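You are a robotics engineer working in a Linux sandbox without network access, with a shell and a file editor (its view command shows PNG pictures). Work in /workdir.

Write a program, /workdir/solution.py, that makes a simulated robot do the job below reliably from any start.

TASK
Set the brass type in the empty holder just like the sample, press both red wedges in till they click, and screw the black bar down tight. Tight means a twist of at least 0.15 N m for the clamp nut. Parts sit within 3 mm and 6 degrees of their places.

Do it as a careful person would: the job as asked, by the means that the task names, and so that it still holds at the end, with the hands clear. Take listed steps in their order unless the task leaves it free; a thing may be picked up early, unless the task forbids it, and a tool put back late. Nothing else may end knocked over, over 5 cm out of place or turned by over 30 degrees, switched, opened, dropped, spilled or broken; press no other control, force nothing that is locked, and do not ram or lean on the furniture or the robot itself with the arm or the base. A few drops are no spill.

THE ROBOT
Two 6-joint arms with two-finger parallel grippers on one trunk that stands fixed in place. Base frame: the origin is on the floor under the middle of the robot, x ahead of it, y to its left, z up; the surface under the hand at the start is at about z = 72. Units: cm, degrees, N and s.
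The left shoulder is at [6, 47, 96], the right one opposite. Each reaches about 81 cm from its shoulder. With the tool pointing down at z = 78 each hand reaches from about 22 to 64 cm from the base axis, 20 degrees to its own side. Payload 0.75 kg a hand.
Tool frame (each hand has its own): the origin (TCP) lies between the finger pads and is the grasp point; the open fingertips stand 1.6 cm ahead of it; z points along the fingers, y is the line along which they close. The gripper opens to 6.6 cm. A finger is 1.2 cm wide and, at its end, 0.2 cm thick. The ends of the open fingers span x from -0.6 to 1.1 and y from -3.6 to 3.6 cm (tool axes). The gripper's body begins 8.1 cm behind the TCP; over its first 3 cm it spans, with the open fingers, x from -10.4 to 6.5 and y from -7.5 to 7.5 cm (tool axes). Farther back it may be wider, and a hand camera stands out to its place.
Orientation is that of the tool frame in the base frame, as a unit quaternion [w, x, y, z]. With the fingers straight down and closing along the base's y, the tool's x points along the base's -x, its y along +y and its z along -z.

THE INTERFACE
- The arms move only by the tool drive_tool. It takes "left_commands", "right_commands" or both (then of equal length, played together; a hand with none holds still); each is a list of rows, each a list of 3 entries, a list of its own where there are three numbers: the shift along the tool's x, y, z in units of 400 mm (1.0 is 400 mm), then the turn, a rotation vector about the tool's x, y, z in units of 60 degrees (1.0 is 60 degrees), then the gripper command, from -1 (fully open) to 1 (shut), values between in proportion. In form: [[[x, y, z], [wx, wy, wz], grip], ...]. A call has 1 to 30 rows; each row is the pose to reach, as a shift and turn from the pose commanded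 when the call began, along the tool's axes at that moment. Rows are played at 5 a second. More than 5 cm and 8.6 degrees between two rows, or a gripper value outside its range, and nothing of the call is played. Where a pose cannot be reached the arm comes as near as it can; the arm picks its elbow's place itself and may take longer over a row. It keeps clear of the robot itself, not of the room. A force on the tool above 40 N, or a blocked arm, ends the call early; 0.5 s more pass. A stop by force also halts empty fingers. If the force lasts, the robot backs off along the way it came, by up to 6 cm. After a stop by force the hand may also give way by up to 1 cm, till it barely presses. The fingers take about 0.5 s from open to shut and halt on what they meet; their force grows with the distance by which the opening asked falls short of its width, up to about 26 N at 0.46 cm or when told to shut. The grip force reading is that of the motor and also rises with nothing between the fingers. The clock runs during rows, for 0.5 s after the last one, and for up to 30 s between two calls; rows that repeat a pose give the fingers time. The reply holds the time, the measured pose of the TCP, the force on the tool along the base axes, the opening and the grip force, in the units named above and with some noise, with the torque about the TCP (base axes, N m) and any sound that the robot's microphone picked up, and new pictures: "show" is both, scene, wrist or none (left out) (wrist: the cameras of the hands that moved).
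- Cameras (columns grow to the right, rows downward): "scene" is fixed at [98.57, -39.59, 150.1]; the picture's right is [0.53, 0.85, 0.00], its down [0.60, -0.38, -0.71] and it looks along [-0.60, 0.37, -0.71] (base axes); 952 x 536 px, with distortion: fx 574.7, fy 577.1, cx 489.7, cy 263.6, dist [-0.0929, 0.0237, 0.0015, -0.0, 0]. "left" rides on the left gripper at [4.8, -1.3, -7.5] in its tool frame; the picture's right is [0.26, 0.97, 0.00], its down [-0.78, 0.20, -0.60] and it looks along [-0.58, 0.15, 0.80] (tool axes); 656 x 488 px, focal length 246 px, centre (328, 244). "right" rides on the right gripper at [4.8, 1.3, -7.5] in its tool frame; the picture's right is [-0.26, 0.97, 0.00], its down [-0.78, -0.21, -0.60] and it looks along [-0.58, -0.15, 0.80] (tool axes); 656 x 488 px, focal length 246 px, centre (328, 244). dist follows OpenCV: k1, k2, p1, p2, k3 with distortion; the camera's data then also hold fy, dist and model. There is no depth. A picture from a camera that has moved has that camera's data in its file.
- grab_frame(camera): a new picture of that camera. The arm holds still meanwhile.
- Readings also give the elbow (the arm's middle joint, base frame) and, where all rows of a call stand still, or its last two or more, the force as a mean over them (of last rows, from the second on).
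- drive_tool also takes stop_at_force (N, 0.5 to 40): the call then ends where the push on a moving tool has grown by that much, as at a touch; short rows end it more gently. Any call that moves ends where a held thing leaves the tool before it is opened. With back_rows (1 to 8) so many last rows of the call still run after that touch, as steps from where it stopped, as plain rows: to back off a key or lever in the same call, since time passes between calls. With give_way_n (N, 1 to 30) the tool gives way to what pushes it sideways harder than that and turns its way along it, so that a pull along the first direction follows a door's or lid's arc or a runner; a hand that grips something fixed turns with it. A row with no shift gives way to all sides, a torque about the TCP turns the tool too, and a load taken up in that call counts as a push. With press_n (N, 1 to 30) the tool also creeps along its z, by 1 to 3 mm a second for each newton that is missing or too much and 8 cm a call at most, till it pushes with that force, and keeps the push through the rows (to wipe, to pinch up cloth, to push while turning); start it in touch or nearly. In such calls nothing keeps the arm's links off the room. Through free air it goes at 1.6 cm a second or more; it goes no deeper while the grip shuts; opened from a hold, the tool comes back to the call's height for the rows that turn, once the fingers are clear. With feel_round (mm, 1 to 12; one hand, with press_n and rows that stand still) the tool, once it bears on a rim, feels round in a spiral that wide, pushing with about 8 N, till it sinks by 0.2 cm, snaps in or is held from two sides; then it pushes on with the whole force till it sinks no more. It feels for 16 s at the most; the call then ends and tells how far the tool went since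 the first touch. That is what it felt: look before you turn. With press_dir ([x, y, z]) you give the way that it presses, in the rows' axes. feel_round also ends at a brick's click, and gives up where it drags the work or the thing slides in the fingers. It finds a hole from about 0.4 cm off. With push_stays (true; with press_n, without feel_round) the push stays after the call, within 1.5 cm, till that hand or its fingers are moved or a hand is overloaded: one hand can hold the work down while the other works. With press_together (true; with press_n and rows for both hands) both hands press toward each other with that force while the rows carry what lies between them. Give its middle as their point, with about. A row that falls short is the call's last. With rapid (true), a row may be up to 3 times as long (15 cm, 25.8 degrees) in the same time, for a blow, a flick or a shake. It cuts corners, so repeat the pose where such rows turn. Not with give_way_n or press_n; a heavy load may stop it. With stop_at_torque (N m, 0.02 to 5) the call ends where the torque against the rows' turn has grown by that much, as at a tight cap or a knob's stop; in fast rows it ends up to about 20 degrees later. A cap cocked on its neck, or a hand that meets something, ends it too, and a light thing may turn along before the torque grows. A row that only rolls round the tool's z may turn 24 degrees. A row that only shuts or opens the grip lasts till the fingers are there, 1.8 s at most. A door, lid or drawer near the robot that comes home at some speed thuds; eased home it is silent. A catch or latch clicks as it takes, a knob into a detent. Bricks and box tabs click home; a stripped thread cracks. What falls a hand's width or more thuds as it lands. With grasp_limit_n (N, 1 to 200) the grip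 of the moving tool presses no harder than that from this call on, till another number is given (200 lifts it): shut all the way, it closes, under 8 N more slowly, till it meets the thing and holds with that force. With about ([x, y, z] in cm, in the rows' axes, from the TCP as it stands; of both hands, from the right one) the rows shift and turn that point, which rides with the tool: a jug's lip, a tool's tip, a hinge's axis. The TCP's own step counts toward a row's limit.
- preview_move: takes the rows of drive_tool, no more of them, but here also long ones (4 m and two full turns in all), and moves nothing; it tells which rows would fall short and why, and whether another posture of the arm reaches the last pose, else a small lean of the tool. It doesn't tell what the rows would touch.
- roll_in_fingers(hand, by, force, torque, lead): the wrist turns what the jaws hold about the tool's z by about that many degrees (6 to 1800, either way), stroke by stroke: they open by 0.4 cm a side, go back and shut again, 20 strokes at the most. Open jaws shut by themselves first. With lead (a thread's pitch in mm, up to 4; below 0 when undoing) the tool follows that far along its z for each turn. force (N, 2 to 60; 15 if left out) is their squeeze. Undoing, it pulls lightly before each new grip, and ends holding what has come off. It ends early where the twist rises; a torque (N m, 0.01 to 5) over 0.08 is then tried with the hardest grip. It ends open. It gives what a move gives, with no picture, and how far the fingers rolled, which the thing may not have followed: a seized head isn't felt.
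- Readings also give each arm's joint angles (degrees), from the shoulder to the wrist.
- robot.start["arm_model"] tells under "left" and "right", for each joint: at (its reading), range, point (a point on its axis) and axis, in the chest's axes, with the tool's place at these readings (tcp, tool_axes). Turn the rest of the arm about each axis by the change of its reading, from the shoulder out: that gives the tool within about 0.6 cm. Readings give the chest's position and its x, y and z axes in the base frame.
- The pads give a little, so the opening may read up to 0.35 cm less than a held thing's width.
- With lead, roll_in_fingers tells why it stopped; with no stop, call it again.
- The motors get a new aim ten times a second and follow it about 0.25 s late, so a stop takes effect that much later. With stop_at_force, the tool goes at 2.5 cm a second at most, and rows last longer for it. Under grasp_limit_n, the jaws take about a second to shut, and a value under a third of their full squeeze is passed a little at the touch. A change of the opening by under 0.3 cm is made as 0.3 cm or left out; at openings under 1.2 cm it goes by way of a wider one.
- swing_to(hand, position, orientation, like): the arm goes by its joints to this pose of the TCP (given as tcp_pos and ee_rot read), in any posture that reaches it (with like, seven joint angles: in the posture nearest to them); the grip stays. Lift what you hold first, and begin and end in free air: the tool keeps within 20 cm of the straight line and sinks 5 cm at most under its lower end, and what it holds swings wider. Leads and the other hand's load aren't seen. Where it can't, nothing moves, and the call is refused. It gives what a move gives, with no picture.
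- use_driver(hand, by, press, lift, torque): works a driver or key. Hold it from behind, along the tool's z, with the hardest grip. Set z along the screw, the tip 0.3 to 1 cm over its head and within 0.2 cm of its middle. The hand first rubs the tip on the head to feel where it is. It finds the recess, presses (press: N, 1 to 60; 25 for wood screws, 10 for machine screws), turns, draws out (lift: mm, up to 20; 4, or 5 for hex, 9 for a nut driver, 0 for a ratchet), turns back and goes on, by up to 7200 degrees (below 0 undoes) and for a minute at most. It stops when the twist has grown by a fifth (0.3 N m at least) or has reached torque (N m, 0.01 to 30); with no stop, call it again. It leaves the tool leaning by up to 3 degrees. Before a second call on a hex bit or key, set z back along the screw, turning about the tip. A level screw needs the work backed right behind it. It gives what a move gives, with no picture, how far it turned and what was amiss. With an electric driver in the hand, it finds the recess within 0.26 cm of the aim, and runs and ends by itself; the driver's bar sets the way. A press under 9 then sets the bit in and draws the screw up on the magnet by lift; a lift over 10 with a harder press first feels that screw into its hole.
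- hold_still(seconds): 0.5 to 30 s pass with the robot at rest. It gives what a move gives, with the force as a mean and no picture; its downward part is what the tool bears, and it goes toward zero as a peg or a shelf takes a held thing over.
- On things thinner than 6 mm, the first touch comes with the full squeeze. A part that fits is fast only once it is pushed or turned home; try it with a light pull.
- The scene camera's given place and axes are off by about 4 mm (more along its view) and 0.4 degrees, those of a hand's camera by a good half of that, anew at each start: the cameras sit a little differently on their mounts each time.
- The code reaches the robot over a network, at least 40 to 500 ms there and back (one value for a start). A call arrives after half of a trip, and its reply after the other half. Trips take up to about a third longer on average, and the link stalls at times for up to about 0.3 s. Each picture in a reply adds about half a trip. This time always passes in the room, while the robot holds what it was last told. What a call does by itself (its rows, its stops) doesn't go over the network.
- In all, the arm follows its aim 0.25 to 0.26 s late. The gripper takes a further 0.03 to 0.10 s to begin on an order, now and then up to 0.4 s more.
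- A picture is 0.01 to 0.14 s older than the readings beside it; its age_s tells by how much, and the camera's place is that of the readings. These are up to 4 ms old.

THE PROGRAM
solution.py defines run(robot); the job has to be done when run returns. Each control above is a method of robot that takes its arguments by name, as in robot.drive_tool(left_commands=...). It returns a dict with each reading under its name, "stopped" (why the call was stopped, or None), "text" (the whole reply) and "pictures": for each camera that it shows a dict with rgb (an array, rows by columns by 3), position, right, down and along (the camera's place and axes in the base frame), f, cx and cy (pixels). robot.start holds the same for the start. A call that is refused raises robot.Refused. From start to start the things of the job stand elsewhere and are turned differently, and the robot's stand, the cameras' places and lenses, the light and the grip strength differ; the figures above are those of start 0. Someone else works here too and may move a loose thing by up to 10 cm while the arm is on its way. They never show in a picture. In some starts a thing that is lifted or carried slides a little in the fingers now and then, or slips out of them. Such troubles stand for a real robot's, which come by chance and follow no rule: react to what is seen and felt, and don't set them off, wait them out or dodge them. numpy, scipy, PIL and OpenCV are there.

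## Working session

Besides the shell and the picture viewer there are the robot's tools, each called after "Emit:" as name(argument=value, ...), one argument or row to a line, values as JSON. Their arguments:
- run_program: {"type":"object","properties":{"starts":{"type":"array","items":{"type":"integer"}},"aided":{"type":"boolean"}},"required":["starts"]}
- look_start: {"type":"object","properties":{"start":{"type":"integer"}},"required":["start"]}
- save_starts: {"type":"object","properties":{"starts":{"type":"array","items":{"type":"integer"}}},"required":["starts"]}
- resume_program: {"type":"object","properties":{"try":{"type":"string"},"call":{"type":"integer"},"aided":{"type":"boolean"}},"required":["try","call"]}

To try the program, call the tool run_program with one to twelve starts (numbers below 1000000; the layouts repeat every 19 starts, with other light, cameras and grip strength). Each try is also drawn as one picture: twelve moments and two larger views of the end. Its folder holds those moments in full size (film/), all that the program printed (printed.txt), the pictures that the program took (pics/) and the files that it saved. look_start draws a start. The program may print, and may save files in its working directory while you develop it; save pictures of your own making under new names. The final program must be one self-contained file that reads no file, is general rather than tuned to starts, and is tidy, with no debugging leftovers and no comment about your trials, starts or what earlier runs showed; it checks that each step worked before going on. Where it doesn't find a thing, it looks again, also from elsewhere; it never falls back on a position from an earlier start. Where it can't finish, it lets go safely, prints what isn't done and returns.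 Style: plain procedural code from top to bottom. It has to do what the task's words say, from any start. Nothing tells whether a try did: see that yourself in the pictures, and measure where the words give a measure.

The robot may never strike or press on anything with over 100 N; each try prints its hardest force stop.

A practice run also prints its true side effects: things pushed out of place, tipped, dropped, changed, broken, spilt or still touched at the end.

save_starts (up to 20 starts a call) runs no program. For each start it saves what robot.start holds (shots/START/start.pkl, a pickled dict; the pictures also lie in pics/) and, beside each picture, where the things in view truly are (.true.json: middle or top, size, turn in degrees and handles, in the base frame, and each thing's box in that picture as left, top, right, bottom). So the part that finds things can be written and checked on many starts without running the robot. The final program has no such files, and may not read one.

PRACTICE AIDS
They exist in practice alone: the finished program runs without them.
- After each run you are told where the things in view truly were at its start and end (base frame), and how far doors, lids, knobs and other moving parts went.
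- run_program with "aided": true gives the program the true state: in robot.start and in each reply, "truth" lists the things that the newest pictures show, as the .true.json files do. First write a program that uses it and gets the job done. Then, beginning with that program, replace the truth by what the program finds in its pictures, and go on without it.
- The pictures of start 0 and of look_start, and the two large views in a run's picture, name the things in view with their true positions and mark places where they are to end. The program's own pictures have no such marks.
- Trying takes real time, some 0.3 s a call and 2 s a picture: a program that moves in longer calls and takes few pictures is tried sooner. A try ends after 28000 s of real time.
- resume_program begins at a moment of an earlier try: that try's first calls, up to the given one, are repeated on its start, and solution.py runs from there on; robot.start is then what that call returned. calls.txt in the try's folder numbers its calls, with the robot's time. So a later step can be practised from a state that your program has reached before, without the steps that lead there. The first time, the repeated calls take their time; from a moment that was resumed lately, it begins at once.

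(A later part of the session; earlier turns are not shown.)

```bash
cd /workdir; cat src/40*.py src/50*.py
```

```text
# ---------------------------------------------------------------- finding the holder, calibrating the arms

TABLE_HEIGHT = 72.
HOLDER_X, HOLDER_Y, RIM, FLOOR = 4.8, 12.03, 1.82, 1.2
ROW_X, CHANNEL_HALF, CHANNEL_END = 2.54, 1.46, 6.96
STUD_Y, STUD_RADIUS, STUD_TOP = 10.2, .3, 4.4
MAP_SCALE = 5
MAP = grid(-26, 26, -55, 60, 0., 1 / MAP_SCALE)
# Spreads of what is unknown: the holder's place, the scene camera, and for each arm the joint
# offsets, the joints' flex, the camera's mount and the shoulder.
SPREAD = np.r_[3, 3, .2, .05, .05, 3, .5, .5, .6, .4, .4, .4,
               np.tile(np.r_[[3] * 6, .01, .1, .2, 1, 1, 1, [.15] * 3, [.3] * 3, [.1] * 3, [.15] * 3], 2)]
POSE_NOISE = np.array([.06, .06, .05, .2, .2, .2])


def holder_boxes(pose=np.eye(4)):
    inner, outer = ROW_X - CHANNEL_HALF, ROW_X + CHANNEL_HALF
    spans = [((-HOLDER_X, -HOLDER_Y, 0), (HOLDER_X, HOLDER_Y, FLOOR)), ((-inner, -HOLDER_Y, 0), (inner, HOLDER_Y, RIM))]
    for side in (-1, 1):
        x0, x1 = sorted((side * outer, side * HOLDER_X))
        y0, y1 = sorted((side * CHANNEL_END, side * HOLDER_Y))
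        spans += [((x0, -HOLDER_Y, 0), (x1, HOLDER_Y, RIM)), ((-HOLDER_X, y0, 0), (HOLDER_X, y1, RIM)),
                  ((-STUD_RADIUS, side * STUD_Y - STUD_RADIUS, 0), (STUD_RADIUS, side * STUD_Y + STUD_RADIUS, STUD_TOP))]
    return [box(pose, *span) for span in spans]


def holder_edges(eye):
    """The holder's outline, its channels and the red marks, as they show from the eye."""
    edges = [edge_points(rectangle(-HOLDER_X, HOLDER_X, -HOLDER_Y, HOLDER_Y, RIM), (1, 0, 0, STEP))]
    for x in (-ROW_X, ROW_X):
        top, bottom = (rectangle(x - CHANNEL_HALF, x + CHANNEL_HALF, -CHANNEL_END, CHANNEL_END, z) for z in (RIM, FLOOR))
        facing = [eye[1] + CHANNEL_END, x + CHANNEL_HALF - eye[0], CHANNEL_END - eye[1], eye[0] - x + CHANNEL_HALF]
        for i, ahead in enumerate(facing):
            pair = [i, (i + 1) % 4]
            if ahead * (RIM - FLOOR) / (eye[2] - RIM)**2 > .012:
                edges.append(edge_points(np.array(top)[pair], (-1, 0, 0, STEP), closed=False))
                if i != 2:
                    edges.append(edge_points(np.array(bottom)[pair], (1, 0, 0, STEP), closed=False))
            elif ahead < 0 and i != 2:
                edges.append(edge_points(np.array(top)[pair], (1, 0, 0, LINE), closed=False))
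        edges.append(edge_points(np.roll(rectangle(x - 1, x + 1, 5.4, 6.9, FLOOR), 1, 0), (1, -1, 0, STEP), closed=False))
    return np.vstack(edges)


def build_model(values):
    site = inverse(nudged(state.site, values[:6]))
    model = Record(scene=site @ nudged(state.scene_given, values[6:12]), arms={})
    for hand, own in zip(HANDS, values[12:].reshape(2, -1)):
        model.arms[hand] = Record(offset=own[:6], flex=own[6:12], mount=nudged(MOUNT[hand], own[12:18]),
                                  shoulder=site @ nudged(SHOULDER[hand], own[18:24]))
    return model


def likeness(picture, pattern):
    pattern = cv2.GaussianBlur(pattern.astype(np.float32), (0, 0), 1)
    return cv2.matchTemplate(picture.astype(np.float32), pattern, cv2.TM_CCOEFF_NORMED).clip(0)


def spot_holder(scene, middle, filled):
    """Finds a bright plate with two red spots at one end, empty or with two rows of brass."""
    x, y, _ = np.moveaxis(grid(-7, 7, -14, 14, 0, .25), -1, 0)
    plate, rows = (abs(x) < HOLDER_X) & (abs(y) < HOLDER_Y), abs(abs(x) - ROW_X) < 1
    places = grid(-35, 35, -55, 55, 3.3 if filled else 1.5, .25)
    best = (0, None)
    for yaw in range(-24, 25, 3):
        around = middle @ turn(2, yaw)
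        red, green, blue = cv2.split(sample(scene.image, project(scene, carry(around, places))))
        score = likeness((red - green - 25).clip(0, 60), rows & (abs(y - 6.15) < .75))**.5
        if filled:
            score *= likeness((np.minimum(red, green) - blue).clip(0, 40), rows & (abs(y + .9) < 6))
        else:
            score *= likeness(np.minimum(red, blue).clip(0, 130), plate)
        i, j = np.unravel_index(score.argmax(), score.shape)
        if score[i, j] > best[0]:
            best = (score[i, j], around @ shift(*places[i + x.shape[0] // 2, j + x.shape[1] // 2, :2]))
    return best


def table_texture(view):
    """The table's paint as seen from above, and where it shows."""
    pixels = project(view, MAP)
    red, green, blue = cv2.split(sample(cv2.GaussianBlur(view.image, (0, 0), 1.3) if view.hand else view.image, pixels))
    eye = view.pose[:3, 3]
    shows = in_sight(view, pixels) & (blue > red - 2) & (red < 150) & (blue > green - 5) & (size(MAP - eye) < 3.2 * eye[2])
    shows = cv2.erode(shows.astype(np.float32), np.ones((3, 3)))
    paint = np.log(blue + 25) - .6 * np.log(red + 25)
    fine, coarse = (cv2.GaussianBlur(paint * shows, (0, 0), s) / (cv2.GaussianBlur(shows, (0, 0), s) + 1e-3) for s in (.7, 4))
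    return (fine - coarse) * shows, shows


def match_texture(view, reference, reach, half=12):
    """Pairs of table points: where the view puts a patch of paint, and where the scene camera does."""
    paint, shows = table_texture(view)
    cover = cv2.blur(shows * reference[1], (2 * half + 1,) * 2)
    edge, pairs = half + reach, []
    for i, j in itertools.product(range(edge, paint.shape[0] - edge, 8), range(edge, paint.shape[1] - edge, 8)):
        patch = paint[i - half:i + half + 1, j - half:j + half + 1]
        if cover[i, j] < .6 or patch.std() < .01:
            continue
        score = cv2.matchTemplate(reference[0][i - edge:i + edge + 1, j - edge:j + edge + 1], patch, cv2.TM_CCORR_NORMED)
        a, b = np.unravel_index(score.argmax(), score.shape)
        if score[a, b] > .5 and 0 < min(a, b) and max(a, b) < 2 * reach:
            step = [index - reach + .5 * (low - high) / (low - 2 * score[a, b] + high - 1e-9)
                    for index, (low, _, high) in ((a, score[a - 1:a + 2, b]), (b, score[a, b - 1:b + 2]))]
            pairs.append((MAP[i, j], MAP[i, j] + np.r_[step, 0] / MAP_SCALE))
    return np.reshape(pairs, (-1, 2, 3))


def sight_camera(view, rounds, others=()):
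    """Moves a view's pose to fit the table's paint and the holder's edges, and keeps that evidence."""
    scene = state.scene
    reference = table_texture(scene)
    for paint_reach, edge_reach in rounds:
        pairs = match_texture(view, reference, paint_reach) if paint_reach else np.zeros((0, 2, 3))
        rays, scene_rays = carry(inverse(view.pose), pairs[:, 0]), carry(inverse(scene.pose), pairs[:, 1])
        edges = holder_edges(view.pose[:3, 3])
        edges = edges[~behind(view.pose[:3, 3], edges[:, :3], holder_boxes() + list(others))]
        found, normal, strength = find_edges(view, np.eye(4), edges, max(edge_reach, 1))
        good = (strength > 10) & (edge_reach > 0)

        def misses(step):
            pose = nudged(view.pose, step[:6])
            paint = on_plane(pose, rays) - on_plane(nudged(scene.pose, step[6:]), scene_rays)
            across = ((project(view, edges[good, :3], pose) - found[good]) * normal[good]).sum(1)
            return np.r_[paint[:, :2].ravel() / .07, across / .4]

        for tolerance in (16, 8, 4, 2, 1, 1, 1)[0 if paint_reach > 6 else 2:]:
            miss, slope = slopes(misses, 12)
            weight = .25 / (1 + (miss / tolerance)**2)
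            info, pull = slope.T @ (slope * weight[:, None]), slope.T @ (weight * miss)
            step = -np.linalg.solve(info[:6, :6] + np.diag([2, 2, 2, 1, 1, 1]), pull[:6])
            view.pose = nudged(view.pose, step)
    agreeing = int((abs(miss) < 2).sum())
    if agreeing < 40 or agreeing < .5 * len(miss):
        return False
    noise = np.zeros((12, 12))
    if view.hand:
        swing = np.eye(6)
        swing[:3, 3:] = np.radians(np.cross(np.eye(3), -10 * view.pose[:3, 2])).T
        noise[:6, :6] = swing @ np.diag(POSE_NOISE**2) @ swing.T
    blur = np.linalg.inv(np.eye(12) + info @ noise)
    state.evidence.append(Record(hand=view.hand, joints=getattr(view, "joints", None), pose=view.pose, scene=scene.pose,
                                 info=blur @ info, pull=blur @ (pull + info[:, :6] @ step)))
    return True


def calibrate():
    """Fits the arms' errors, the cameras' errors and the holder's place to all the evidence."""
    evidence = state.evidence
    seen, scenes = np.array([e.pose for e in evidence]), np.array([e.scene for e in evidence])
    info, pull = np.array([e.info for e in evidence]), np.array([e.pull for e in evidence])

    def misses(step):
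        model = build_model(state.values + step * SPREAD)
        poses = np.tile(model.scene, (len(evidence), 1, 1))
        for hand in HANDS:
            own = [i for i, e in enumerate(evidence) if e.hand == hand]
            if own:
                poses[own] = tool_pose(hand, np.array([evidence[i].joints for i in own]), model) @ model.arms[hand].mount
        return np.hstack([gap(seen, poses), gap(scenes, model.scene)])

    for softness in (1e6, 100, 30):
        miss, slope = slopes(misses, len(SPREAD))
        strain = np.einsum("nij,nj->ni", info, miss)
        weight = 1 / (1 + (strain * miss).sum(1) / softness)
        normal = np.einsum("n,nia,nib->ab", weight, slope, info @ slope) + np.eye(len(SPREAD))
        push = np.einsum("n,nia,ni->a", weight, slope, strain + pull) + state.values / SPREAD
        state.values = state.values - np.linalg.solve(normal, push) * SPREAD
    state.model = build_model(state.values)
    state.scene.pose = state.model.scene
    return miss


def begin(robot):
    vars(state).clear()
    state.robot, state.evidence = robot, []
    state.joints, state.opening, state.aim = {}, {}, {}
    state.load, state.asked = dict.fromkeys(HANDS, 0.), dict.fromkeys(HANDS, FULL_OPENING)
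    take_readings(robot.start)
    state.scene = make_view(robot.start["pictures"]["scene"])
    state.scene_given = state.scene.pose
    score, state.site = spot_holder(state.scene, shift(50, 0, TABLE_HEIGHT), filled=False)
    state.values = np.zeros(len(SPREAD))
    state.model = build_model(state.values)
    state.scene.pose = state.model.scene
    sight_camera(state.scene, ((0, 4), (0, 2), (0, 2)))
    calibrate()
    return score



# ---------------------------------------------------------------- the parts

# A part's frame lies in the middle of its underside, as it stands in the holder. A type's x is its width.
WIDTH = {"K": 2.1, "E": 1.8, "P": 1.9, "S": 2., "W": 2.7, "A": 2.3, "R": 2.2, "M": 2.4, "flower": 2.5, "wedge": 1.6}
FOOT_HALF, FOOT_TOP, BODY_HALF, BODY_TOP, GLYPH_TOP = 1.4, .6, 1., 3.1, 3.27
WEDGE_HALF, WEDGE_TOP = 1.05, 2.4
BAR_LENGTH, BAR_HALF, BAR_TOP, KNOB_RADIUS, KNOB_TOP, BORE = 22.8, 1.35, .9, .7, 2.4, .35
NUT_RADIUS, NUT_TOP = 1.1, 1.3
LETTERS = {  # Outlines of the mirrored letters in tenths of a mm, with the metal on their left.
    "E": "-67 -77 67 -77 67 77 -61 77 -61 51 31 51 31 15 -55 15 -55 -12 31 -12 31 -49 -67 -49",
    "K": "-82 -77 -39 -77 19 -8 41 -24 41 -77 79 -77 79 77 41 77 41 10 -34 77 -77 77 -7 12",
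    "M": "-98 -77 -61 -77 -60 35 -16 -77 17 -77 60 35 61 -77 98 -77 98 77 43 77 0 -35 -43 77 -98 77",
    "W": "-66 -77 -25 -77 0 33 26 -77 67 -77 110 77 73 77 47 -40 20 77 -20 77 -47 -40 -73 77 -110 77",
    "A": "-93 -77 -52 -77 -35 -39 35 -39 52 -77 93 -77 25 77 -25 77, 0 48 25 -12 -25 -12",
    "P": "35 -77 71 -77 71 77 -14 77 -42 72 -60 60 -70 44 -72 20 -60 -5 -44 -17 -24 -23 35 -23,"
         "35 50 35 3 -14 3 -27 9 -33 22 -31 35 -24 45 -10 50",
    "R": "-85 -77 -42 -77 0 -19 46 -19 46 -77 83 -77 83 77 -16 77 -48 72 -67 59 -78 38 -76 18 -62 -3 -40 -14,"
         "46 51 46 8 -16 8 -30 12 -39 22 -39 38 -30 47 -16 51",
    "S": "-58 66 -70 50 -71 40 -38 36 -22 51 9 54 23 50 30 42 30 34 23 26 13 22 -39 12 -59 4 -75 -14 -77 -32 -73 -49 "
         "-54 -67 -24 -77 8 -78 34 -74 59 -62 76 -42 75 -32 42 -28 29 -43 14 -50 -12 -51 -32 -45 -39 -37 -39 -28 "
         "-26 -17 32 -4 57 7 68 24 69 42 63 57 42 72 14 78 -10 79 -34 76"}
GLYPHS = {kind: [np.array(line.split(), float).reshape(-1, 2) / 100 for line in text.split(",")]
          for kind, text in LETTERS.items()}
GLYPHS["flower"] = [circle(*petal, .275, 12)[:, :2] for petal in circle(0, 0, 0, .575, 6)] + [circle(0, 0, 0, .2, 12)[:, :2]]
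SOLIDS = {kind: [((-WIDTH[kind] / 2, -FOOT_HALF, 0), (WIDTH[kind] / 2, FOOT_HALF, FOOT_TOP)),
                 ((-WIDTH[kind] / 2, -BODY_HALF, 0), (WIDTH[kind] / 2, BODY_HALF, BODY_TOP))] for kind in GLYPHS}
SOLIDS["wedge"] = [((-WIDTH["wedge"] / 2, -WEDGE_HALF, 0), (WIDTH["wedge"] / 2, WEDGE_HALF, WEDGE_TOP))]
SOLIDS["nut"] = [((-NUT_RADIUS, -NUT_RADIUS, 0), (NUT_RADIUS, NUT_RADIUS, NUT_TOP))]
SOLIDS["bar"] = [((-BAR_LENGTH / 2, -BAR_HALF, 0), (BAR_LENGTH / 2, BAR_HALF, BAR_TOP)),
                 ((-KNOB_RADIUS, -KNOB_RADIUS, 0), (KNOB_RADIUS, KNOB_RADIUS, KNOB_TOP))]
BRASS, RED, BRIGHTER = (.5, .5, -1, STEP), (1, -.7, -.3, STEP), (.3, .5, .2, STEP)
UPSIDE_DOWN = shift(z=WEDGE_TOP) @ turn(1, 180)
ON_TABLE = np.array([.3, .3, .02, .2, .2, 8])


def part_boxes(kind, pose):
    return [box(pose, *span) for span in SOLIDS[kind]]


def part_corners(kind):
    return np.array([corner for span in SOLIDS[kind] for corner in itertools.product(*zip(*span))])


@functools.cache
def glyph_edges(kind):
    return np.vstack([edge_points(np.c_[line, np.full(len(line), GLYPH_TOP)], BRIGHTER, .12) for line in GLYPHS[kind]])


def part_edges(kind, eye, silhouette=None):
    """The edges of a part that show from an eye in the part's frame."""
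    if kind == "wedge":
        half = [(.63, 0), (.79, .45), (.79, WEDGE_TOP)]
        upright = turn(0, 90)
        return carry_edges(upright, prism_edges(half + [(-x, z) for x, z in half[::-1]], -WEDGE_HALF, WEDGE_HALF,
                                                carry(inverse(upright), eye), RED, .08))
    if kind == "nut":
        face = NUT_TOP if eye[2] > 0 else 0
        return np.vstack([prism_edges(circle(0, 0, 0, NUT_RADIUS), 0, NUT_TOP, eye, CONTRAST),
                          edge_points(circle(0, 0, face, BORE)[::-1 if face else 1], BRIGHTER)])
    if kind == "bar":
        slab = prism_edges(rectangle(-BAR_LENGTH / 2, BAR_LENGTH / 2, -BAR_HALF, BAR_HALF, 0), 0, BAR_TOP, eye, CONTRAST, .3)
        return np.vstack([slab[~behind(eye, slab[:, :3], part_boxes(kind, np.eye(4))[1:])],
                          prism_edges(circle(0, 0, 0, KNOB_RADIUS), BAR_TOP, KNOB_TOP, eye, CONTRAST)]
                         + [edge_points(circle(x, 0, BAR_TOP, BORE)[::-1], BRIGHTER) for x in (-STUD_Y, STUD_Y)])
    half = [(FOOT_HALF, 0), (FOOT_HALF, FOOT_TOP), (BODY_HALF, FOOT_TOP), (BODY_HALF, BODY_TOP)]
    sideways = turn(2, 90) @ turn(0, 90)
    edges = carry_edges(sideways, prism_edges(half + [(-y, z) for y, z in half[::-1]], -WIDTH[kind] / 2, WIDTH[kind] / 2,
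                                              carry(inverse(sideways), eye), silhouette or BRASS))
    edges = edges[~behind(eye, edges[:, :3], part_boxes(kind, np.eye(4)))]
    if eye[2] - GLYPH_TOP > .3 * size(eye[:2]):
        edges = np.vstack([edges[edges[:, 2] < BODY_TOP - .01], glyph_edges(kind)])
    return edges


def fit_part(views, kind, pose, spread=ON_TABLE, about=None, others=(), reaches=(4, 2.5, 2), silhouette=None):
    """Moves a part's pose onto the edges in the views, within spreads along the axes of a frame.

    Gives the pose, the share of its visible edges that were found, and how far off they lie.
    """
    about = frame(pose[:3, 3]) if about is None else about
    local, step = inverse(about) @ pose, np.zeros(6)
    for reach in reaches:
        sights, shown = [], 0
        for view in views:
            eye = view.pose[:3, 3]
            edges = part_edges(kind, carry(inverse(pose), eye), silhouette)
            points = carry(pose, edges[:, :3])
            edges = edges[in_sight(view, project(view, points)) & ~behind(eye, points, others, .05)]
            if len(edges):
                found, normal, strength = find_edges(view, pose, edges, reach)
                sights.append((view, edges[strength > 9, :3], found[strength > 9], normal[strength > 9]))
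                shown += len(edges)
        if shown < 20:
            return pose, 0., 1.

        def misses(change):
            moved = about @ nudged(np.eye(4), (step + change) * spread) @ local
            return np.concatenate([((project(view, carry(moved, points)) - found) * normal).sum(1)
                                   for view, points, found, normal in sights])

        for tolerance in (reach / 2, reach / 4, reach / 4):
            miss, slope = slopes(misses, 6)
            weight = .5 / (1 + (miss / tolerance)**2)
            step = step - np.linalg.solve(slope.T @ (slope * weight[:, None]) + np.eye(6), slope.T @ (weight * miss) + step)
        pose = about @ nudged(np.eye(4), step * spread) @ local
    return pose, (abs(miss) < 1).sum() / shown, float((miss**2).clip(0, 1).sum() / (len(miss) + 1e-6))


@functools.cache
def face_drawing(kind):
    drawing = np.zeros((161, 161), np.uint8)
    lines = GLYPHS.get(kind) or [circle(0, 0, 0, radius)[:, :2] for radius in (NUT_RADIUS, BORE)]
    cv2.fillPoly(drawing, [((line * 50 + 80) * 16).astype(np.int32) for line in lines], 255, cv2.LINE_AA, 4)
    return cv2.GaussianBlur(drawing.astype(np.float32), (0, 0), 3)


def standardized(values):
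    values = values - values.mean(-1, keepdims=True)
    return values / (size(values)[..., None] + 1e-6)


def face_match(view, kind, pose):
    """How well the top of a type or nut shows its pattern; 0 where it is out of sight."""
    if kind == "nut":
        points = grid(-1, 1, -1, 1, NUT_TOP, .07)
        points = points[size(points[..., :2]) < 1]
    else:
        points = grid(.1 - WIDTH[kind] / 2, WIDTH[kind] / 2 - .1, -.9, .9, GLYPH_TOP, .06).reshape(-1, 3)
    pixels = project(view, carry(pose, points))
    shows = in_sight(view, pixels)
    if shows.mean() < .75:
        return 0.
    seen, drawn = sample(view.image, pixels[None, shows])[0], sample(face_drawing(kind), points[None, shows, :2] * 50 + 80)[0]
    return float(standardized(seen @ BRIGHTER[:3]) @ standardized(drawn))


def spot_faces(view, kinds, level, zone, others=()):
    """Finds upright types or nuts that stand at a level, by the patterns on their tops."""
    top = NUT_TOP if kinds == ["nut"] else GLYPH_TOP
    places = grid(*zone, level + top, 1 / 7)
    pixels, eye = project(view, places), view.pose[:3, 3]
    picture = sample(view.image, pixels) @ np.float32(BRIGHTER[:3])
    shows = in_sight(view, pixels) & (size(places - eye) < min(36, 2 * (eye[2] - level - top)))
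    contrast = cv2.blur(picture**2, (11, 11)) - cv2.blur(picture, (11, 11))**2
    rows, columns = np.nonzero((cv2.erode(shows.astype(np.uint8), np.ones((13, 13))) > 0)[7:-7, 7:-7] & (contrast > 150)[7:-7, 7:-7])
    patch = grid(-1, 1, -1, 1, 0, 1 / 7)
    disc = size(patch) < 1.03
    choices = list(itertools.product(kinds, range(0, 360 if top == GLYPH_TOP else 1, 10)))
    patterns = np.array([sample(face_drawing(kind), carry(turn(2, -yaw), patch)[..., :2] * 50 + 80)[disc] for kind, yaw in choices])
    patches = np.lib.stride_tricks.sliding_window_view(picture, (15, 15))[rows, columns][:, disc]
    scores = standardized(patches) @ standardized(patterns).T
    places, best, finds = places[rows + 7, columns + 7] - (0, 0, top), scores.max(1), []
    while len(best) and best.max() > .6:
        place = places[best.argmax()]
        near = np.flatnonzero(size(places - place) < .45)
        best[size(places - place) < .5] = 0
        if behind(eye, place[None] + (0, 0, top), others)[0]:
            continue
        ranks, trials = scores[near].max(0), []
        while len(trials) < 4 and ranks.max() > scores[near].max() - .2:
            kind, yaw = choices[ranks.argmax()]
            pose = frame(places[near[scores[near, ranks.argmax()].argmax()]]) @ turn(2, yaw)
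            pose, share, _ = fit_part([view], kind, pose, others=others, reaches=(2.5, 2))
            trials.append(Record(kind=kind, pose=pose, share=share, match=face_match(view, kind, pose)))
            ranks[[kind == other and abs((angle - yaw + 180) % 360 - 180) < 45 for other, angle in choices]] = -1
        find = max(trials, key=lambda trial: trial.match)
        if find.match > .85 and find.share > .3 or find.match > .72 and find.share > .55:
            finds.append(find)
            best[size(places - place) < 1.4] = 0
    return finds


def resting_poses(kind):
    """The ways a part can lie on the table, each with its middle over the origin."""
    if kind == "wedge":
        tips = [np.eye(4), turn(1, 90), turn(0, 90)]
    else:
        lean = 90 + np.degrees(np.arctan2(FOOT_HALF - BODY_HALF, BODY_TOP - FOOT_TOP))
        tips = [turn(1, 90), turn(0, lean), turn(0, 180)]
    corners = [carry(tip, part_corners(kind)) for tip in tips]
    return [shift(*-(c.max(0) + c.min(0))[:2] / 2, -c[:, 2].min()) @ tip for tip, c in zip(tips, corners)]


def draw_boxes(picture, view, boxes, corner=(0, 0)):
    signs = np.array(list(itertools.product((-1, 1), repeat=3)))
    for pose, half in boxes:
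        points = carry(pose, signs * half)
        if carry(inverse(view.pose), points)[:, 2].min() > 1:
            hull = cv2.convexHull((16 * (project(view, points) - corner)).astype(np.int32))
            cv2.fillConvexPoly(picture, hull, 1, shift=4)
    return picture


def spot_blocks(view, kind, zone, others=()):
    """Finds wedges, or types that have toppled, by the outlines of their colour."""
    red, green, blue = cv2.split(cv2.GaussianBlur(view.image, (0, 0), .8))
    if kind == "wedge":
        tint = np.minimum(red - 1.5 * green - 5, blue + 25 - .8 * green).clip(0, 12) / 12
    else:
        tint = np.minimum(np.minimum(red + 12, green) - 1.15 * blue, 2.2 * green - red).clip(0, 12) / 12
    tint *= 1 - cv2.dilate(draw_boxes(view.hidden.copy(), view, others), np.ones((3, 3)))
    places, eye = grid(*zone, 1., .25), view.pose[:3, 3]
    pixels = project(view, places)
    cover = cv2.GaussianBlur(sample(tint, pixels) * (size(places - eye) < min(36, 2 * eye[2])), (0, 0), 3)
    finds = []
    while cover.max() > .62:
        place = places[np.unravel_index(cover.argmax(), cover.shape)] * (1, 1, 0)
        cover[size(places[..., :2] - place[:2]) < 2.2] = 0
        middle = project(view, place + (0, 0, 1))
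        half = int(2.8 * view.focal[0] / carry(inverse(view.pose), place)[2])
        slack, corner = half // 3, middle.round() - half
        window = cv2.getRectSubPix(tint, (2 * (half + slack) + 1,) * 2, tuple(corner + half))
        trials = []
        for rest in resting_poses(kind):
            best = (0, None)
            for yaw in range(0, 180 if kind == "wedge" else 360, 10):
                pose = frame(place) @ turn(2, yaw) @ rest
                score = likeness(window, draw_boxes(np.zeros((2 * half + 1,) * 2, np.uint8), view, part_boxes(kind, pose), corner))
                if score.max() > best[0]:
                    offset = np.array(np.unravel_index(score.argmax(), score.shape))[::-1] - slack
                    rays = np.c_[([middle, middle + offset] - view.centre) / view.focal, [1, 1]]
                    best = (score.max(), frame(np.diff(on_plane(view.pose, rays, 1.), axis=0)[0]) @ pose)
            if best[0] > .6:
                pose, share, _ = fit_part([view], kind, best[1], others=others, reaches=(3, 2, 2))
                trials.append(Record(kind=kind, pose=pose, share=share, match=share * best[0]))
        find = max(trials, key=lambda trial: trial.match, default=None)
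        if find and find.share > .65:
            finds.append(find)
    return finds


def which_way_up(view, pose, others=()):
    """Points along a wedge toward its plain end, the longer the clearer the bevel shows."""
    fits = [fit_part([view], "wedge", pose @ flip, ON_TABLE * [1, 1, 3, 2, 2, 1], others=others, reaches=(2.5, 2))
            for flip in (np.eye(4), UPSIDE_DOWN)]
    return pose[:3, 2] * np.clip(fits[1][2] - fits[0][2], -.2, .2) * (max(fits[0][1], fits[1][1]) > .8)


def spot_bar(view, zone, others=()):
    """Finds the bar, a dark grey strip on the blue table."""
    places = grid(zone[0] - 13, zone[1] + 13, zone[2] - 13, zone[3] + 13, BAR_TOP, 1 / 3)
    pixels = project(view, places)
    red, green, blue = cv2.split(sample(view.image, pixels))
    shows = in_sight(view, pixels) & ~behind(view.pose[:3, 3], places.reshape(-1, 3), others).reshape(red.shape)
    grey = np.exp(-(np.log((blue + 15) / (red + 15)) / .14)**2) * (red < 170)
    grey = np.float32(np.where(shows & (size(places - view.pose[:3, 3]) < 2.5 * view.pose[2, 3]), grey - .4, 0))
    scores, yaws = [], range(0, 180, 2)
    for yaw in yaws:
        x, y, _ = np.moveaxis(abs(carry(turn(2, -yaw), grid(-13, 13, -13, 13, 0, 1 / 3))), -1, 0)
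        inside, around = (x < BAR_LENGTH / 2) & (y < BAR_HALF), (x < BAR_LENGTH / 2 + 1.4) & (y < BAR_HALF + 1.4)
        pattern = inside / inside.sum() - (around & ~inside) / (around & ~inside).sum()
        scores.append(cv2.matchTemplate(grey, np.float32(pattern), cv2.TM_CCORR))
    scores, places = np.array(scores), places[39:-39, 39:-39] * (1, 1, 0)
    for _ in range(3):
        k, i, j = np.unravel_index(scores.argmax(), scores.shape)
        pose, share, _ = fit_part([view], "bar", frame(places[i, j]) @ turn(2, yaws[k]), ON_TABLE * [3, 3, 1, 1, 1, 1],
                                      others=others, reaches=(8, 4, 2.5, 2) if view.hand else (3, 2))
        if share > .8 and scores.max() > .3:
            return [Record(kind="bar", pose=pose, share=share, match=share * scores.max())]
        scores[:, size(places - places[i, j]) < 4] = 0
    return []
```

```bash
cd /workdir; cat src/60*.py src/70*.py
```

```text
# ---------------------------------------------------------------- moving about and looking

# Loose parts are sought in ZONE. The rest of the bench, behind the work and to its sides, is kept clear of.
ZONE = (-18, 14, -48, 54)
BENCH = [box(np.eye(4), (10.5, -38, 0), (60, -14, 3.2)), box(np.eye(4), (11, -14, 0), (60, 26, 2.6)),
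         box(np.eye(4), (8.5, -70, 0), (60, -39, 36)), box(np.eye(4), (18, 33, 0), (60, 70, 60)),
         box(np.eye(4), (26, -70, 0), (60, 70, 60))]
TIP = np.array([.22, 0, 1.75])
PALM = np.vstack([grid(-4, 6.5, -7.5, 7.5, -8.1, 1.5).reshape(-1, 3)[::3], rectangle(-4, 6.5, -7.5, 7.5, -8.1),
                  grid(-10.5, -10.5, -3, 3, -9.5, 1)[0], grid(-11.5, -11.5, -3, 3, -11.6, 1)[0],
                  grid(-7.5, -7.5, -3, 3, -8.8, 1.5)[0], rectangle(-4, 4, -4, 4, -20)])
PARKED = np.array([10, -30, 110, 0, 90, 0.])
TRAVEL_HEIGHT = 6.


def hand_points(opening):
    """Points all over the gripper, in the tool's frame."""
    points = [PALM]
    for side in (-1, 1):
        rings = finger_corners(opening, side)
        rings = np.concatenate([np.linspace(rings[0], rings[1], 8), rings[2:]])
        points += [rings.reshape(-1, 3), ((rings[:, ::2] + rings[:, 1::2]) / 2).reshape(-1, 3)]
    return np.vstack(points)


def obstacles(without=None):
    return [solid for part in state.parts if part is not without and not part.hand
            for solid in part_boxes(part.kind, part.pose)] + holder_boxes() + state.sample_boxes


def clearance(poses, points, boxes, enough=1.):
    """For each pose, how far the points that ride on it stay from the table, the bench and the boxes."""
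    spots = np.float32(points @ np.swapaxes(poses[:, :3, :3], 1, 2) + poses[:, None, :3, 3])
    least = spots[..., 2].min(1).clip(None, enough)
    low = spots[..., 2] < 5 + enough
    for solids, chosen in ((boxes + BENCH[:2], low), (BENCH[2:], spots[..., 0] > 8 - enough)):
        owners, (x, y, z) = np.nonzero(chosen)[0], spots[chosen].T.copy()
        for pose, half in solids:
            span = abs(pose[:3, :3]) @ half + enough
            near = np.flatnonzero((abs(y - pose[1, 3]) < span[1]) & (abs(x - pose[0, 3]) < span[0]))
            beyond = abs((np.c_[x[near], y[near], z[near]] - pose[:3, 3]) @ pose[:3, :3]) - half
            np.minimum.at(least, owners[near], size(beyond.clip(0)) + beyond.max(1).clip(None, 0))
    return least


def tool_now(hand):
    return tool_pose(hand, state.joints[hand])


def held_by(hand):
    return next((part for part in state.parts if part.hand == hand), None)


def riding_points(hand):
    part = held_by(hand)
    points = hand_points(state.opening[hand])
    return np.vstack([points, carry(inverse(part.grasp), part_corners(part.kind))]) if part else points


def move(hand, tools, speed=8., forces=(), **options):
    """Moves the tool straight through true poses, pushing at each with a force (N) if given."""
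    corners, line, pushes = [tool_now(hand)] + list(tools), [], []
    forces = np.vstack([np.zeros(3), *forces, np.zeros((len(tools) - len(forces), 3))])
    for i in range(len(tools)):
        step = gap(corners[i], corners[i + 1])
        count = int(max(size(step[:3]), size(step[3:]) / 6)) + 1
        line += list(nudged(corners[i], np.arange(1, count + 1)[:, None] / count * step))
        pushes += list(np.linspace(forces[i], forces[i + 1], count + 1)[1:])
    joints = joints_for(hand, np.array(line))
    if joint_room(joints[-1]) < -2:
        raise Trouble("a pose is out of reach")
    path = [q + COMPLIANCE * np.degrees(push @ jacobian(q, TIP)[:3]) / 100
            for q, push in zip(joints, pushes) if joint_room(q) >= -2]
    return follow(hand, path, speed, **options)


def ease(hand):
    """Takes the push off a hand and leaves it where it is."""
    play(hand, [state.joints[hand] - SAG * weight_torques(hand, state.joints[hand])])


def settle(hand, tool, within=(.2, .2, .2), point=TIP, tries=4):
    """Moves on toward a pose till a point of the tool is near enough to its place, along the tool's axes."""
    for attempt in range(tries + 1):
        miss = carry(inverse(tool) @ tool_now(hand), point) - point
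        if (abs(miss) < within).all() or attempt == tries:
            return size(miss)
        move(hand, [tool])


def set_jaws(hand, opening, rows=3):
    state.asked[hand] = float(np.clip(opening, 0, FULL_OPENING))
    play(hand, [state.aim[hand]] * rows)


def rise(hand, speed=8.):
    """Lifts the hand and what it holds straight up, above everything on the table."""
    tool = tool_now(hand)
    height = TRAVEL_HEIGHT - carry(tool, riding_points(hand))[:, 2].min()
    if height > .7:
        joints = joints_for(hand, shift(z=np.linspace(0, height, 6)[1:]) @ tool)
        for i in np.flatnonzero(joint_room(joints) < 0):
            joints[i] = (joints[i - 1] if i else state.joints[hand]) - [0, height / 5, 0, 0, 0, 0]
        follow(hand, joints, speed)


def travel(hand, goal):
    """Takes a hand through free air to joint readings; the other hand gets out of the way first."""
    other = HANDS[hand == "left"]
    if goal is not PARKED and abs(state.joints[other] - PARKED).max() > 8:
        travel(other, PARKED)
    rise(hand)
    path, points = np.linspace(state.joints[hand], goal, 17), riding_points(hand)
    for _ in range(60):
        tools = tool_pose(hand, path[1:-1])
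        low = (points @ tools[:, 2, :3].T + tools[:, 2, 3]).min(0) < TRAVEL_HEIGHT + np.minimum(
            2, .08 * abs(goal - path[0]).max()) * np.sin(np.arange(1, 16) * np.pi / 16) - .5
        tight = low | (clearance(tools, points, [], 2.) < 2)
        if not tight.any():
            break
        path[1:-1, 1] -= np.convolve(tight, [.3, .7, .3], "same").clip(0, 1) * .7
    if not follow(hand, path[1:], 22., rest=2):
        raise Trouble("the arm was stopped on its way: " + str(state.reply["stopped"]))


def look(points, weights, distance, hands=HANDS):
    """Takes the picture that shows most of the weighted points. Gives it, and how well it shows each."""
    best, count, random = (0, None), 1500, state.random
    for hand in hands:
        mount = state.model.arms[hand].mount
        tools = (turn(2, random.uniform(-180, 180, count)) @ turn(1, 180 - random.uniform(0, 45, count))
                 @ turn(2, random.uniform(-180, 180, count)))
        rays = np.c_[random.uniform(-.4, .4, count), random.uniform(-.65, -.45, count), np.ones(count)]
        aimed = carry(mount, rays / size(rays)[:, None] * distance)
        targets = points[random.choice(len(points), count, p=weights / weights.sum())]
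        tools[:, :3, 3] = targets - (tools[:, :3, :3] @ aimed[..., None])[..., 0]
        joints, riding = joints_for(hand, tools), riding_points(hand)
        usable = (joint_room(joints) > 4) & ((riding @ tools[:, 2, :3].T + tools[:, 2, 3]).min(0) > TRAVEL_HEIGHT - .5)
        usable[usable] = clearance(tools[usable], riding, [], 2.5) > 2.4
        cameras, joints = tools[usable] @ mount, joints[usable]
        rays = points - cameras[:, None, :3, 3]
        x, y, z = np.moveaxis(rays @ cameras[:, :3, :3], -1, 0)
        shown = (abs(x) < 1.15 * z) & (y > -.88 * z) & (y < -.3 * z)
        shown = shown * np.clip((-rays[..., 2] / size(rays) - .55) / .3, 0, 1) * np.clip(3.6 - 2.3 * size(rays) / distance, 0, 1)
        effort = abs(joints - state.joints[hand]).max(1, initial=0) + 60 * (abs(state.joints[hand] - PARKED).max() < 8)
        scores = shown @ weights / (1 + effort / 500)
        if scores.max(initial=0) > best[0]:
            best = (scores.max(), hand, joints[scores.argmax()], shown[scores.argmax()])
    if not best[0]:
        raise Trouble("no camera can be brought to see the place")
    travel(*best[1:3])
    view = snap(best[1])
    if sight_camera(view, ((8, 0), (3, 3), (3, 2)), obstacles()):
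        calibrate()
    return view, best[3]


# ---------------------------------------------------------------- knowing where the parts are

def middle(part):
    return carry(part.pose, (0, 0, SOLIDS[part.kind][-1][1][2] / 2))


def in_full_sight(view, part):
    points = carry(part.pose, np.r_[part_corners(part.kind), [(0, 0, 1)]])
    eye, top = view.pose[:3, 3], points[:, 2] > points[:, 2].mean()
    return (in_sight(view, project(view, points), 12).all() and size(points[-1] - eye) < min(27, 1.5 * eye[2])
            and not behind(eye, points[top], obstacles(part)).any())


def take_stock(view, zone=ZONE):
    """Brings the list of loose parts up to date with a view."""
    fixed = holder_boxes() + state.sample_boxes + [
        solid for part in state.parts if part.placed or part.hand for solid in part_boxes(part.kind, part.pose)]
    finds = spot_faces(view, list(GLYPHS), 0, zone, fixed) + spot_faces(view, ["nut"], 0, zone, fixed)
    finds += spot_blocks(view, "wedge", zone, fixed) + spot_bar(view, ZONE, fixed)
    loose = [part for part in state.parts if not (part.placed or part.hand)]
    for find in finds:
        find.worth = find.match / size(middle(find) - view.pose[:3, 3])
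        same = [part for part in loose if size(middle(part) - middle(find)) < 1.4 or part.kind == find.kind == "bar"]
        part = same[0] if same else Record(**vars(find), hand=None, placed=False, up=np.zeros(3))
        if not same:
            state.parts.append(part)
        elif find.worth > part.worth or size(middle(part) - middle(find)) > .5:
            vars(part).update(vars(find))
        if part.kind == "wedge":
            part.up = part.pose[:3, 2] * (part.pose[:3, 2] @ (part.up + which_way_up(view, find.pose, fixed)))
            part.pose = part.pose @ UPSIDE_DOWN if part.pose[:3, 2] @ part.up < 0 else part.pose
    for part in loose:
        if all(size(middle(part) - middle(find)) > 1.4 for find in finds) and in_full_sight(view, part):
            if fit_part([view], part.kind, part.pose, others=obstacles(part))[1] < .6:
                state.parts = [other for other in state.parts if other is not part]


def survey(enough, near=None):
    """Looks over the table, first near a place if one is given, till enough() holds."""
    points = grid(ZONE[0] + 3, ZONE[1] - 4, ZONE[2] + 5, ZONE[3] - 6, 2., 2.5).reshape(-1, 3)
    weights = np.ones(len(points)) if near is None else .02 + np.exp(-(size(points - near) / 10)**2)
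    for _ in range(24):
        if enough():
            return True
        view, shown = look(points, weights, 23)
        weights *= 1 - .9 * shown
        take_stock(view)
    return enough()


# ---------------------------------------------------------------- taking and putting down

DENSITY = {"wedge": .001, "nut": .006, "bar": .006}
PLAY = 1.3


def weight_of(kind):
    return sum(np.prod(np.subtract(high, low)) for low, high in SOLIDS[kind]) * DENSITY.get(kind, .007)


@functools.cache
def grasps(kind):
    """Ways to hold a part: tool poses in its frame, the widths between the jaws and what each costs."""
    if kind in ("nut", "bar"):
        width, height = (2 * NUT_RADIUS, .6) if kind == "nut" else (2 * KNOB_RADIUS, 1.5)
        jaws = [(turn(2, yaw), width) for yaw in range(0, 180, 15)]
        spots, tilts = [(0, 0, height + z) for z in (0, .15)], np.arange(-45, 46, 7.5)
    elif kind == "wedge":
        jaws = [(np.eye(4), 2 * WEDGE_HALF), (turn(2, 90), WIDTH[kind]), (turn(0, 90), WEDGE_TOP)]
        spots, tilts = [(x, 0, 1.3 + z) for x, z in ((0, 0), (-.25, 0), (.25, 0), (0, -.3), (0, .3))], np.arange(0, 360, 7.5)
    else:
        jaws = [(np.eye(4), 2 * BODY_HALF), (turn(2, 90), WIDTH[kind])]
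        spots = [(x, 0, 1.6 + z) for x, z in ((0, 0), (0, .5), (-.35, .25), (.35, .25), (-.45, .7), (.45, .7))]
        tilts = np.arange(0, 360, 7.5)
    ways = [(frame(spot) @ axes @ turn(1, 180 + tilt) @ turn(2, flip) @ frame(-TIP), width, size(np.subtract(spot, spots[0])))
            for (axes, width), spot, tilt, flip in itertools.product(jaws, spots, tilts, (0, 180))]
    return Record(**{name: np.array(column) for name, column in zip(("tool", "width", "cost"), zip(*ways))})


def pose_costs(hand, tools, openings, boxes, least=.12):
    """What it costs a hand to work at each tool pose; infinite where it cannot."""
    shape, tools = tools.shape[:-2], tools.reshape(-1, 4, 4)
    openings, costs = np.broadcast_to(openings, shape).ravel(), np.full(len(tools), np.inf)
    chosen = np.flatnonzero(tools[:, 2, 2] < -.6)
    joints, raised = joints_for(hand, tools[chosen]), joints_for(hand, shift(z=5.) @ tools[chosen])
    room = np.minimum(joint_room(joints), joint_room(raised) + 2)
    good = (room > 3) & (abs(joints - raised).max(1) < 40)
    chosen, joints, room = chosen[good], joints[good], room[good]
    costs[chosen] = 6 / room + 2 * (1 + tools[chosen, 2, 2]) + (35 - joints[:, 2]).clip(0) / 20 + (25 - joints[:, 4]).clip(0) / 20
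    for opening in np.unique(openings[chosen]):
        some = chosen[openings[chosen] == opening]
        space = clearance(tools[some], hand_points(opening), boxes, .8)
        costs[some] += np.where(space > least, 6 * (.8 - space)**2, np.inf)
    return costs.reshape(shape)


def cheapest(costs, count):
    order = np.argsort(costs)[:count]
    return order[np.isfinite(costs[order])]


def free_spots(part, count):
    """Places on bare table, well away from other things and within reach of both arms if possible."""
    spots = grid(-13, 5, -16, 40, 0, 1).reshape(-1, 3)
    bare = cv2.blur(table_texture(state.scene)[1], (5 * MAP_SCALE,) * 2)
    bare = sample(bare, (spots[None, :, 1::-1] - MAP[0, 0, 1::-1]) * MAP_SCALE)[0]
    space = np.full(len(spots), 6.)
    for pose, half in obstacles(part):
        space = np.minimum(space, size((abs((spots + (0, 0, 1) - pose[:3, 3]) @ pose[:3, :3]) - half).clip(0)))
    reach = np.max([size(spots[:, :2] - state.model.arms[hand].shoulder[:2, 3]) for hand in HANDS], 0)
    scores = np.where((space > 3) & (bare > .5), space + 3 * bare - reach / 4 + 100, 0)
    chosen = []
    while len(chosen) < count and scores.max() > 0:
        chosen.append(spots[scores.argmax()])
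        scores[size(spots - chosen[-1]) < 5] = 0
    return chosen


def plan_grasp(part, goal_costs):
    """Chooses a hand and a grasp. Where none serves the goal too, it also gives a pose to put the part down in."""
    ways, boxes = grasps(part.kind), obstacles(part)
    take = {hand: ways.cost + pose_costs(hand, part.pose @ ways.tool, ways.width + PLAY, boxes) for hand in HANDS}
    finish = {hand: goal_costs(hand, ways.tool, ways.width) for hand in HANDS}
    best = min(((take[hand] + finish[hand]).min(), hand, (take[hand] + finish[hand]).argmin(), None) for hand in HANDS)
    if best[0] > 9:
        rests = [np.eye(4)] + (resting_poses(part.kind)[1:2] if part.kind == "wedge" else [])
        stops = np.array([frame(spot) @ turn(2, yaw) @ rest for spot in free_spots(part, 5)
                          for yaw in range(0, 360, 15) for rest in rests]).reshape(-1, 4, 4)
        onward = 30 + 10 * (1 - stops[:, 2, 2]) + state.random.uniform(0, 5, len(stops))
        for hand in HANDS:
            some = cheapest(finish[hand] + ways.cost + np.where(ways.cost > .45, 3, 0), 40)
            costs = pose_costs(hand, stops[:, None] @ ways.tool[some], ways.width[some] + PLAY, boxes)
            onward = np.minimum(onward, (costs + (finish[hand] + ways.cost)[some]).min(1, initial=np.inf))
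        for hand in HANDS:
            some = cheapest(take[hand] + np.where(ways.cost > 0, 3, 0), 60)
            costs = pose_costs(hand, stops[:, None] @ ways.tool[some], ways.width[some] + PLAY, boxes)
            costs = costs + take[hand][some] + onward[:, None] + 2
            if costs.min(initial=np.inf) < best[0]:
                stop, way = np.unravel_index(costs.argmin(), costs.shape)
                best = (costs.min(), hand, some[way], stops[stop])
    if not np.isfinite(best[0]):
        raise Trouble("no hand can get at the " + part.kind)
    return Record(cost=best[0], hand=best[1], grasp=ways.tool[best[2]], width=ways.width[best[2]], stop=best[3])


def hover(hand, tool):
    """Brings the hand over a pose, at the height for travel."""
    height = max(TRAVEL_HEIGHT - carry(tool, riding_points(hand))[:, 2].min(), .5)
    joints = joints_for(hand, shift(z=height) @ tool)
    if joint_room(joints) < -1:
        raise Trouble("a pose is out of reach")
    travel(hand, joints)


def see_in_hand(part):
    """Finds out how a part now sits between the fingers."""
    hand = part.hand
    view = snap(hand)
    tool, best = tool_now(hand), (0, 0, None)
    if state.opening[hand] > part.width - .6:
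        for x, z in ((0, 0), (0, .4), (-.4, 0), (.4, 0), (0, -.4), (-.4, .6), (.4, .6), (0, 1)):
            start = tool @ shift(x, 0, z) @ inverse(part.grasp)
            pose, share, count = fit_part([view], part.kind, start, np.array([.3, .15, .3, 1, 4, 1.5]), tool @ frame(TIP),
                                          reaches=(8, 5, 3, 2))
            best = max(best, (share, count, pose), key=lambda fit: fit[0])
            if share > .75:
                break
    if best[0] < .4:
        raise Trouble("the " + part.kind + " is not in the hand as it should be")
    part.pose, part.grasp = best[2], inverse(best[2]) @ tool
    return best[0]


def take(part, plan):
    """Picks a part up, after a last look from just above. Tells whether it still lay where it was."""
    hand = plan.hand
    state.asked[hand] = FULL_OPENING
    hover(hand, part.pose @ plan.grasp)
    view, before = snap(hand), part.pose
    pose, share, _ = fit_part([view], part.kind, part.pose, ON_TABLE * [1, 1, 4, 2, 2, part.kind != "nut"],
                              others=obstacles(part), reaches=(8, 5, 3, 2))
    if share < .55:
        take_stock(view)
        return False
    part.pose, tool = pose, pose @ plan.grasp
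    state.asked[hand] = plan.width + PLAY
    move(hand, [shift(z=tool_now(hand)[2, 3] - tool[2, 3] - .3) @ tool, tool])
    settle(hand, tool, (.2, .3, .2))
    set_jaws(hand, 0, 4)
    if abs(state.opening[hand] - plan.width + .15) > .4:
        set_jaws(hand, plan.width + PLAY)
        raise Trouble("the fingers missed the " + part.kind)
    grasp = inverse(part.pose) @ tool_now(hand)
    part.grasp, part.hand, part.width = nudged(plan.grasp, np.r_[grasp[:3, 3] - plan.grasp[:3, 3], 0, 0, 0]), hand, plan.width
    part.grasp = part.grasp @ shift(y=-(inverse(plan.grasp) @ part.grasp)[1, 3])
    state.load[hand] = weight_of(part.kind)
    rise(hand)
    return True


def let_go(part, play=PLAY):
    hand = part.hand
    part.pose = tool_now(hand) @ inverse(part.grasp)
    part.hand, state.load[hand] = None, 0.
    set_jaws(hand, part.width + play)


def put_down(part, pose):
    hand = part.hand
    hover(hand, pose @ part.grasp)
    see_in_hand(part)
    move(hand, [shift(z=.8) @ pose @ part.grasp, shift(z=-.25) @ pose @ part.grasp], 6.)
    let_go(part)
    part.pose, part.up = shift(*part.pose[:2, 3] - pose[:2, 3]) @ pose, pose[:3, 2]
    rise(hand)


def fetch(kind, goal_costs):
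    """Gets a loose part of a kind into a hand, held in a way that suits its goal."""
    def loose():
        return [part for part in state.parts if part.kind == kind and not part.placed]

    looks = 0
    for _ in range(16):
        if not survey(loose):
            raise Trouble("no loose " + kind + " is to be seen")
        unclear = [part for part in loose() if kind == "wedge" and size(part.up) < .3]
        if unclear and looks < 8:
            take_stock(look(middle(unclear[0])[None], np.ones(1), 16)[0])
            looks += 1
            continue
        plans = []
        for part in loose():
            try:
                plans.append((plan_grasp(part, goal_costs), part))
            except Trouble:
                continue
        if not plans:
            raise Trouble("no hand can get at the " + kind)
        plan, part = min(plans, key=lambda pair: pair[0].cost)
        say('plan', kind, plan.hand, float(plan.cost), gap(np.eye(4), part.pose), 'tilt', np.degrees(np.arccos(-(part.pose @ plan.grasp)[2, 2])), plan.stop is not None and gap(np.eye(4), plan.stop))  # DEV
        if not take(part, plan):
            survey(loose, middle(part))
        elif plan.stop is None:
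            return part
        else:
            put_down(part, plan.stop)
    raise Trouble("the " + kind + " could not be picked up")


def poke_pose(point, without):
    """A hand, and a pose in which its shut fingertips bear on a point from above."""
    tools = np.array([turn(2, azimuth) @ turn(1, 180 - tilt) @ turn(2, roll) for azimuth in range(0, 360, 15)
                      for tilt in np.arange(0, 46, 7.5) for roll in range(0, 360, 45)])
    tips = np.vstack([finger_corners(0, side)[0] for side in (-1, 1)]) @ np.swapaxes(tools[:, :3, :3], 1, 2)
    bearing = np.exp(-tips[..., 2:] / .15)
    tools[:, :3, 3] = point - np.c_[((tips * bearing).sum(1) / bearing.sum(1))[:, :2], tips[..., 2].min(1)]
    costs = np.array([pose_costs(hand, tools, 0., obstacles(without), 0.) + (abs(state.joints[hand] - PARKED).max() < 8) * .3
                      + abs(np.nan_to_num(joints_for(hand, tools)) - state.joints[hand]).max(1) / 600 for hand in HANDS])
    if not np.isfinite(costs.min()):
        raise Trouble("no hand can get at the " + without.kind)
    hand, way = np.unravel_index(costs.argmin(), costs.shape)
    return HANDS[hand], tools[way]
```

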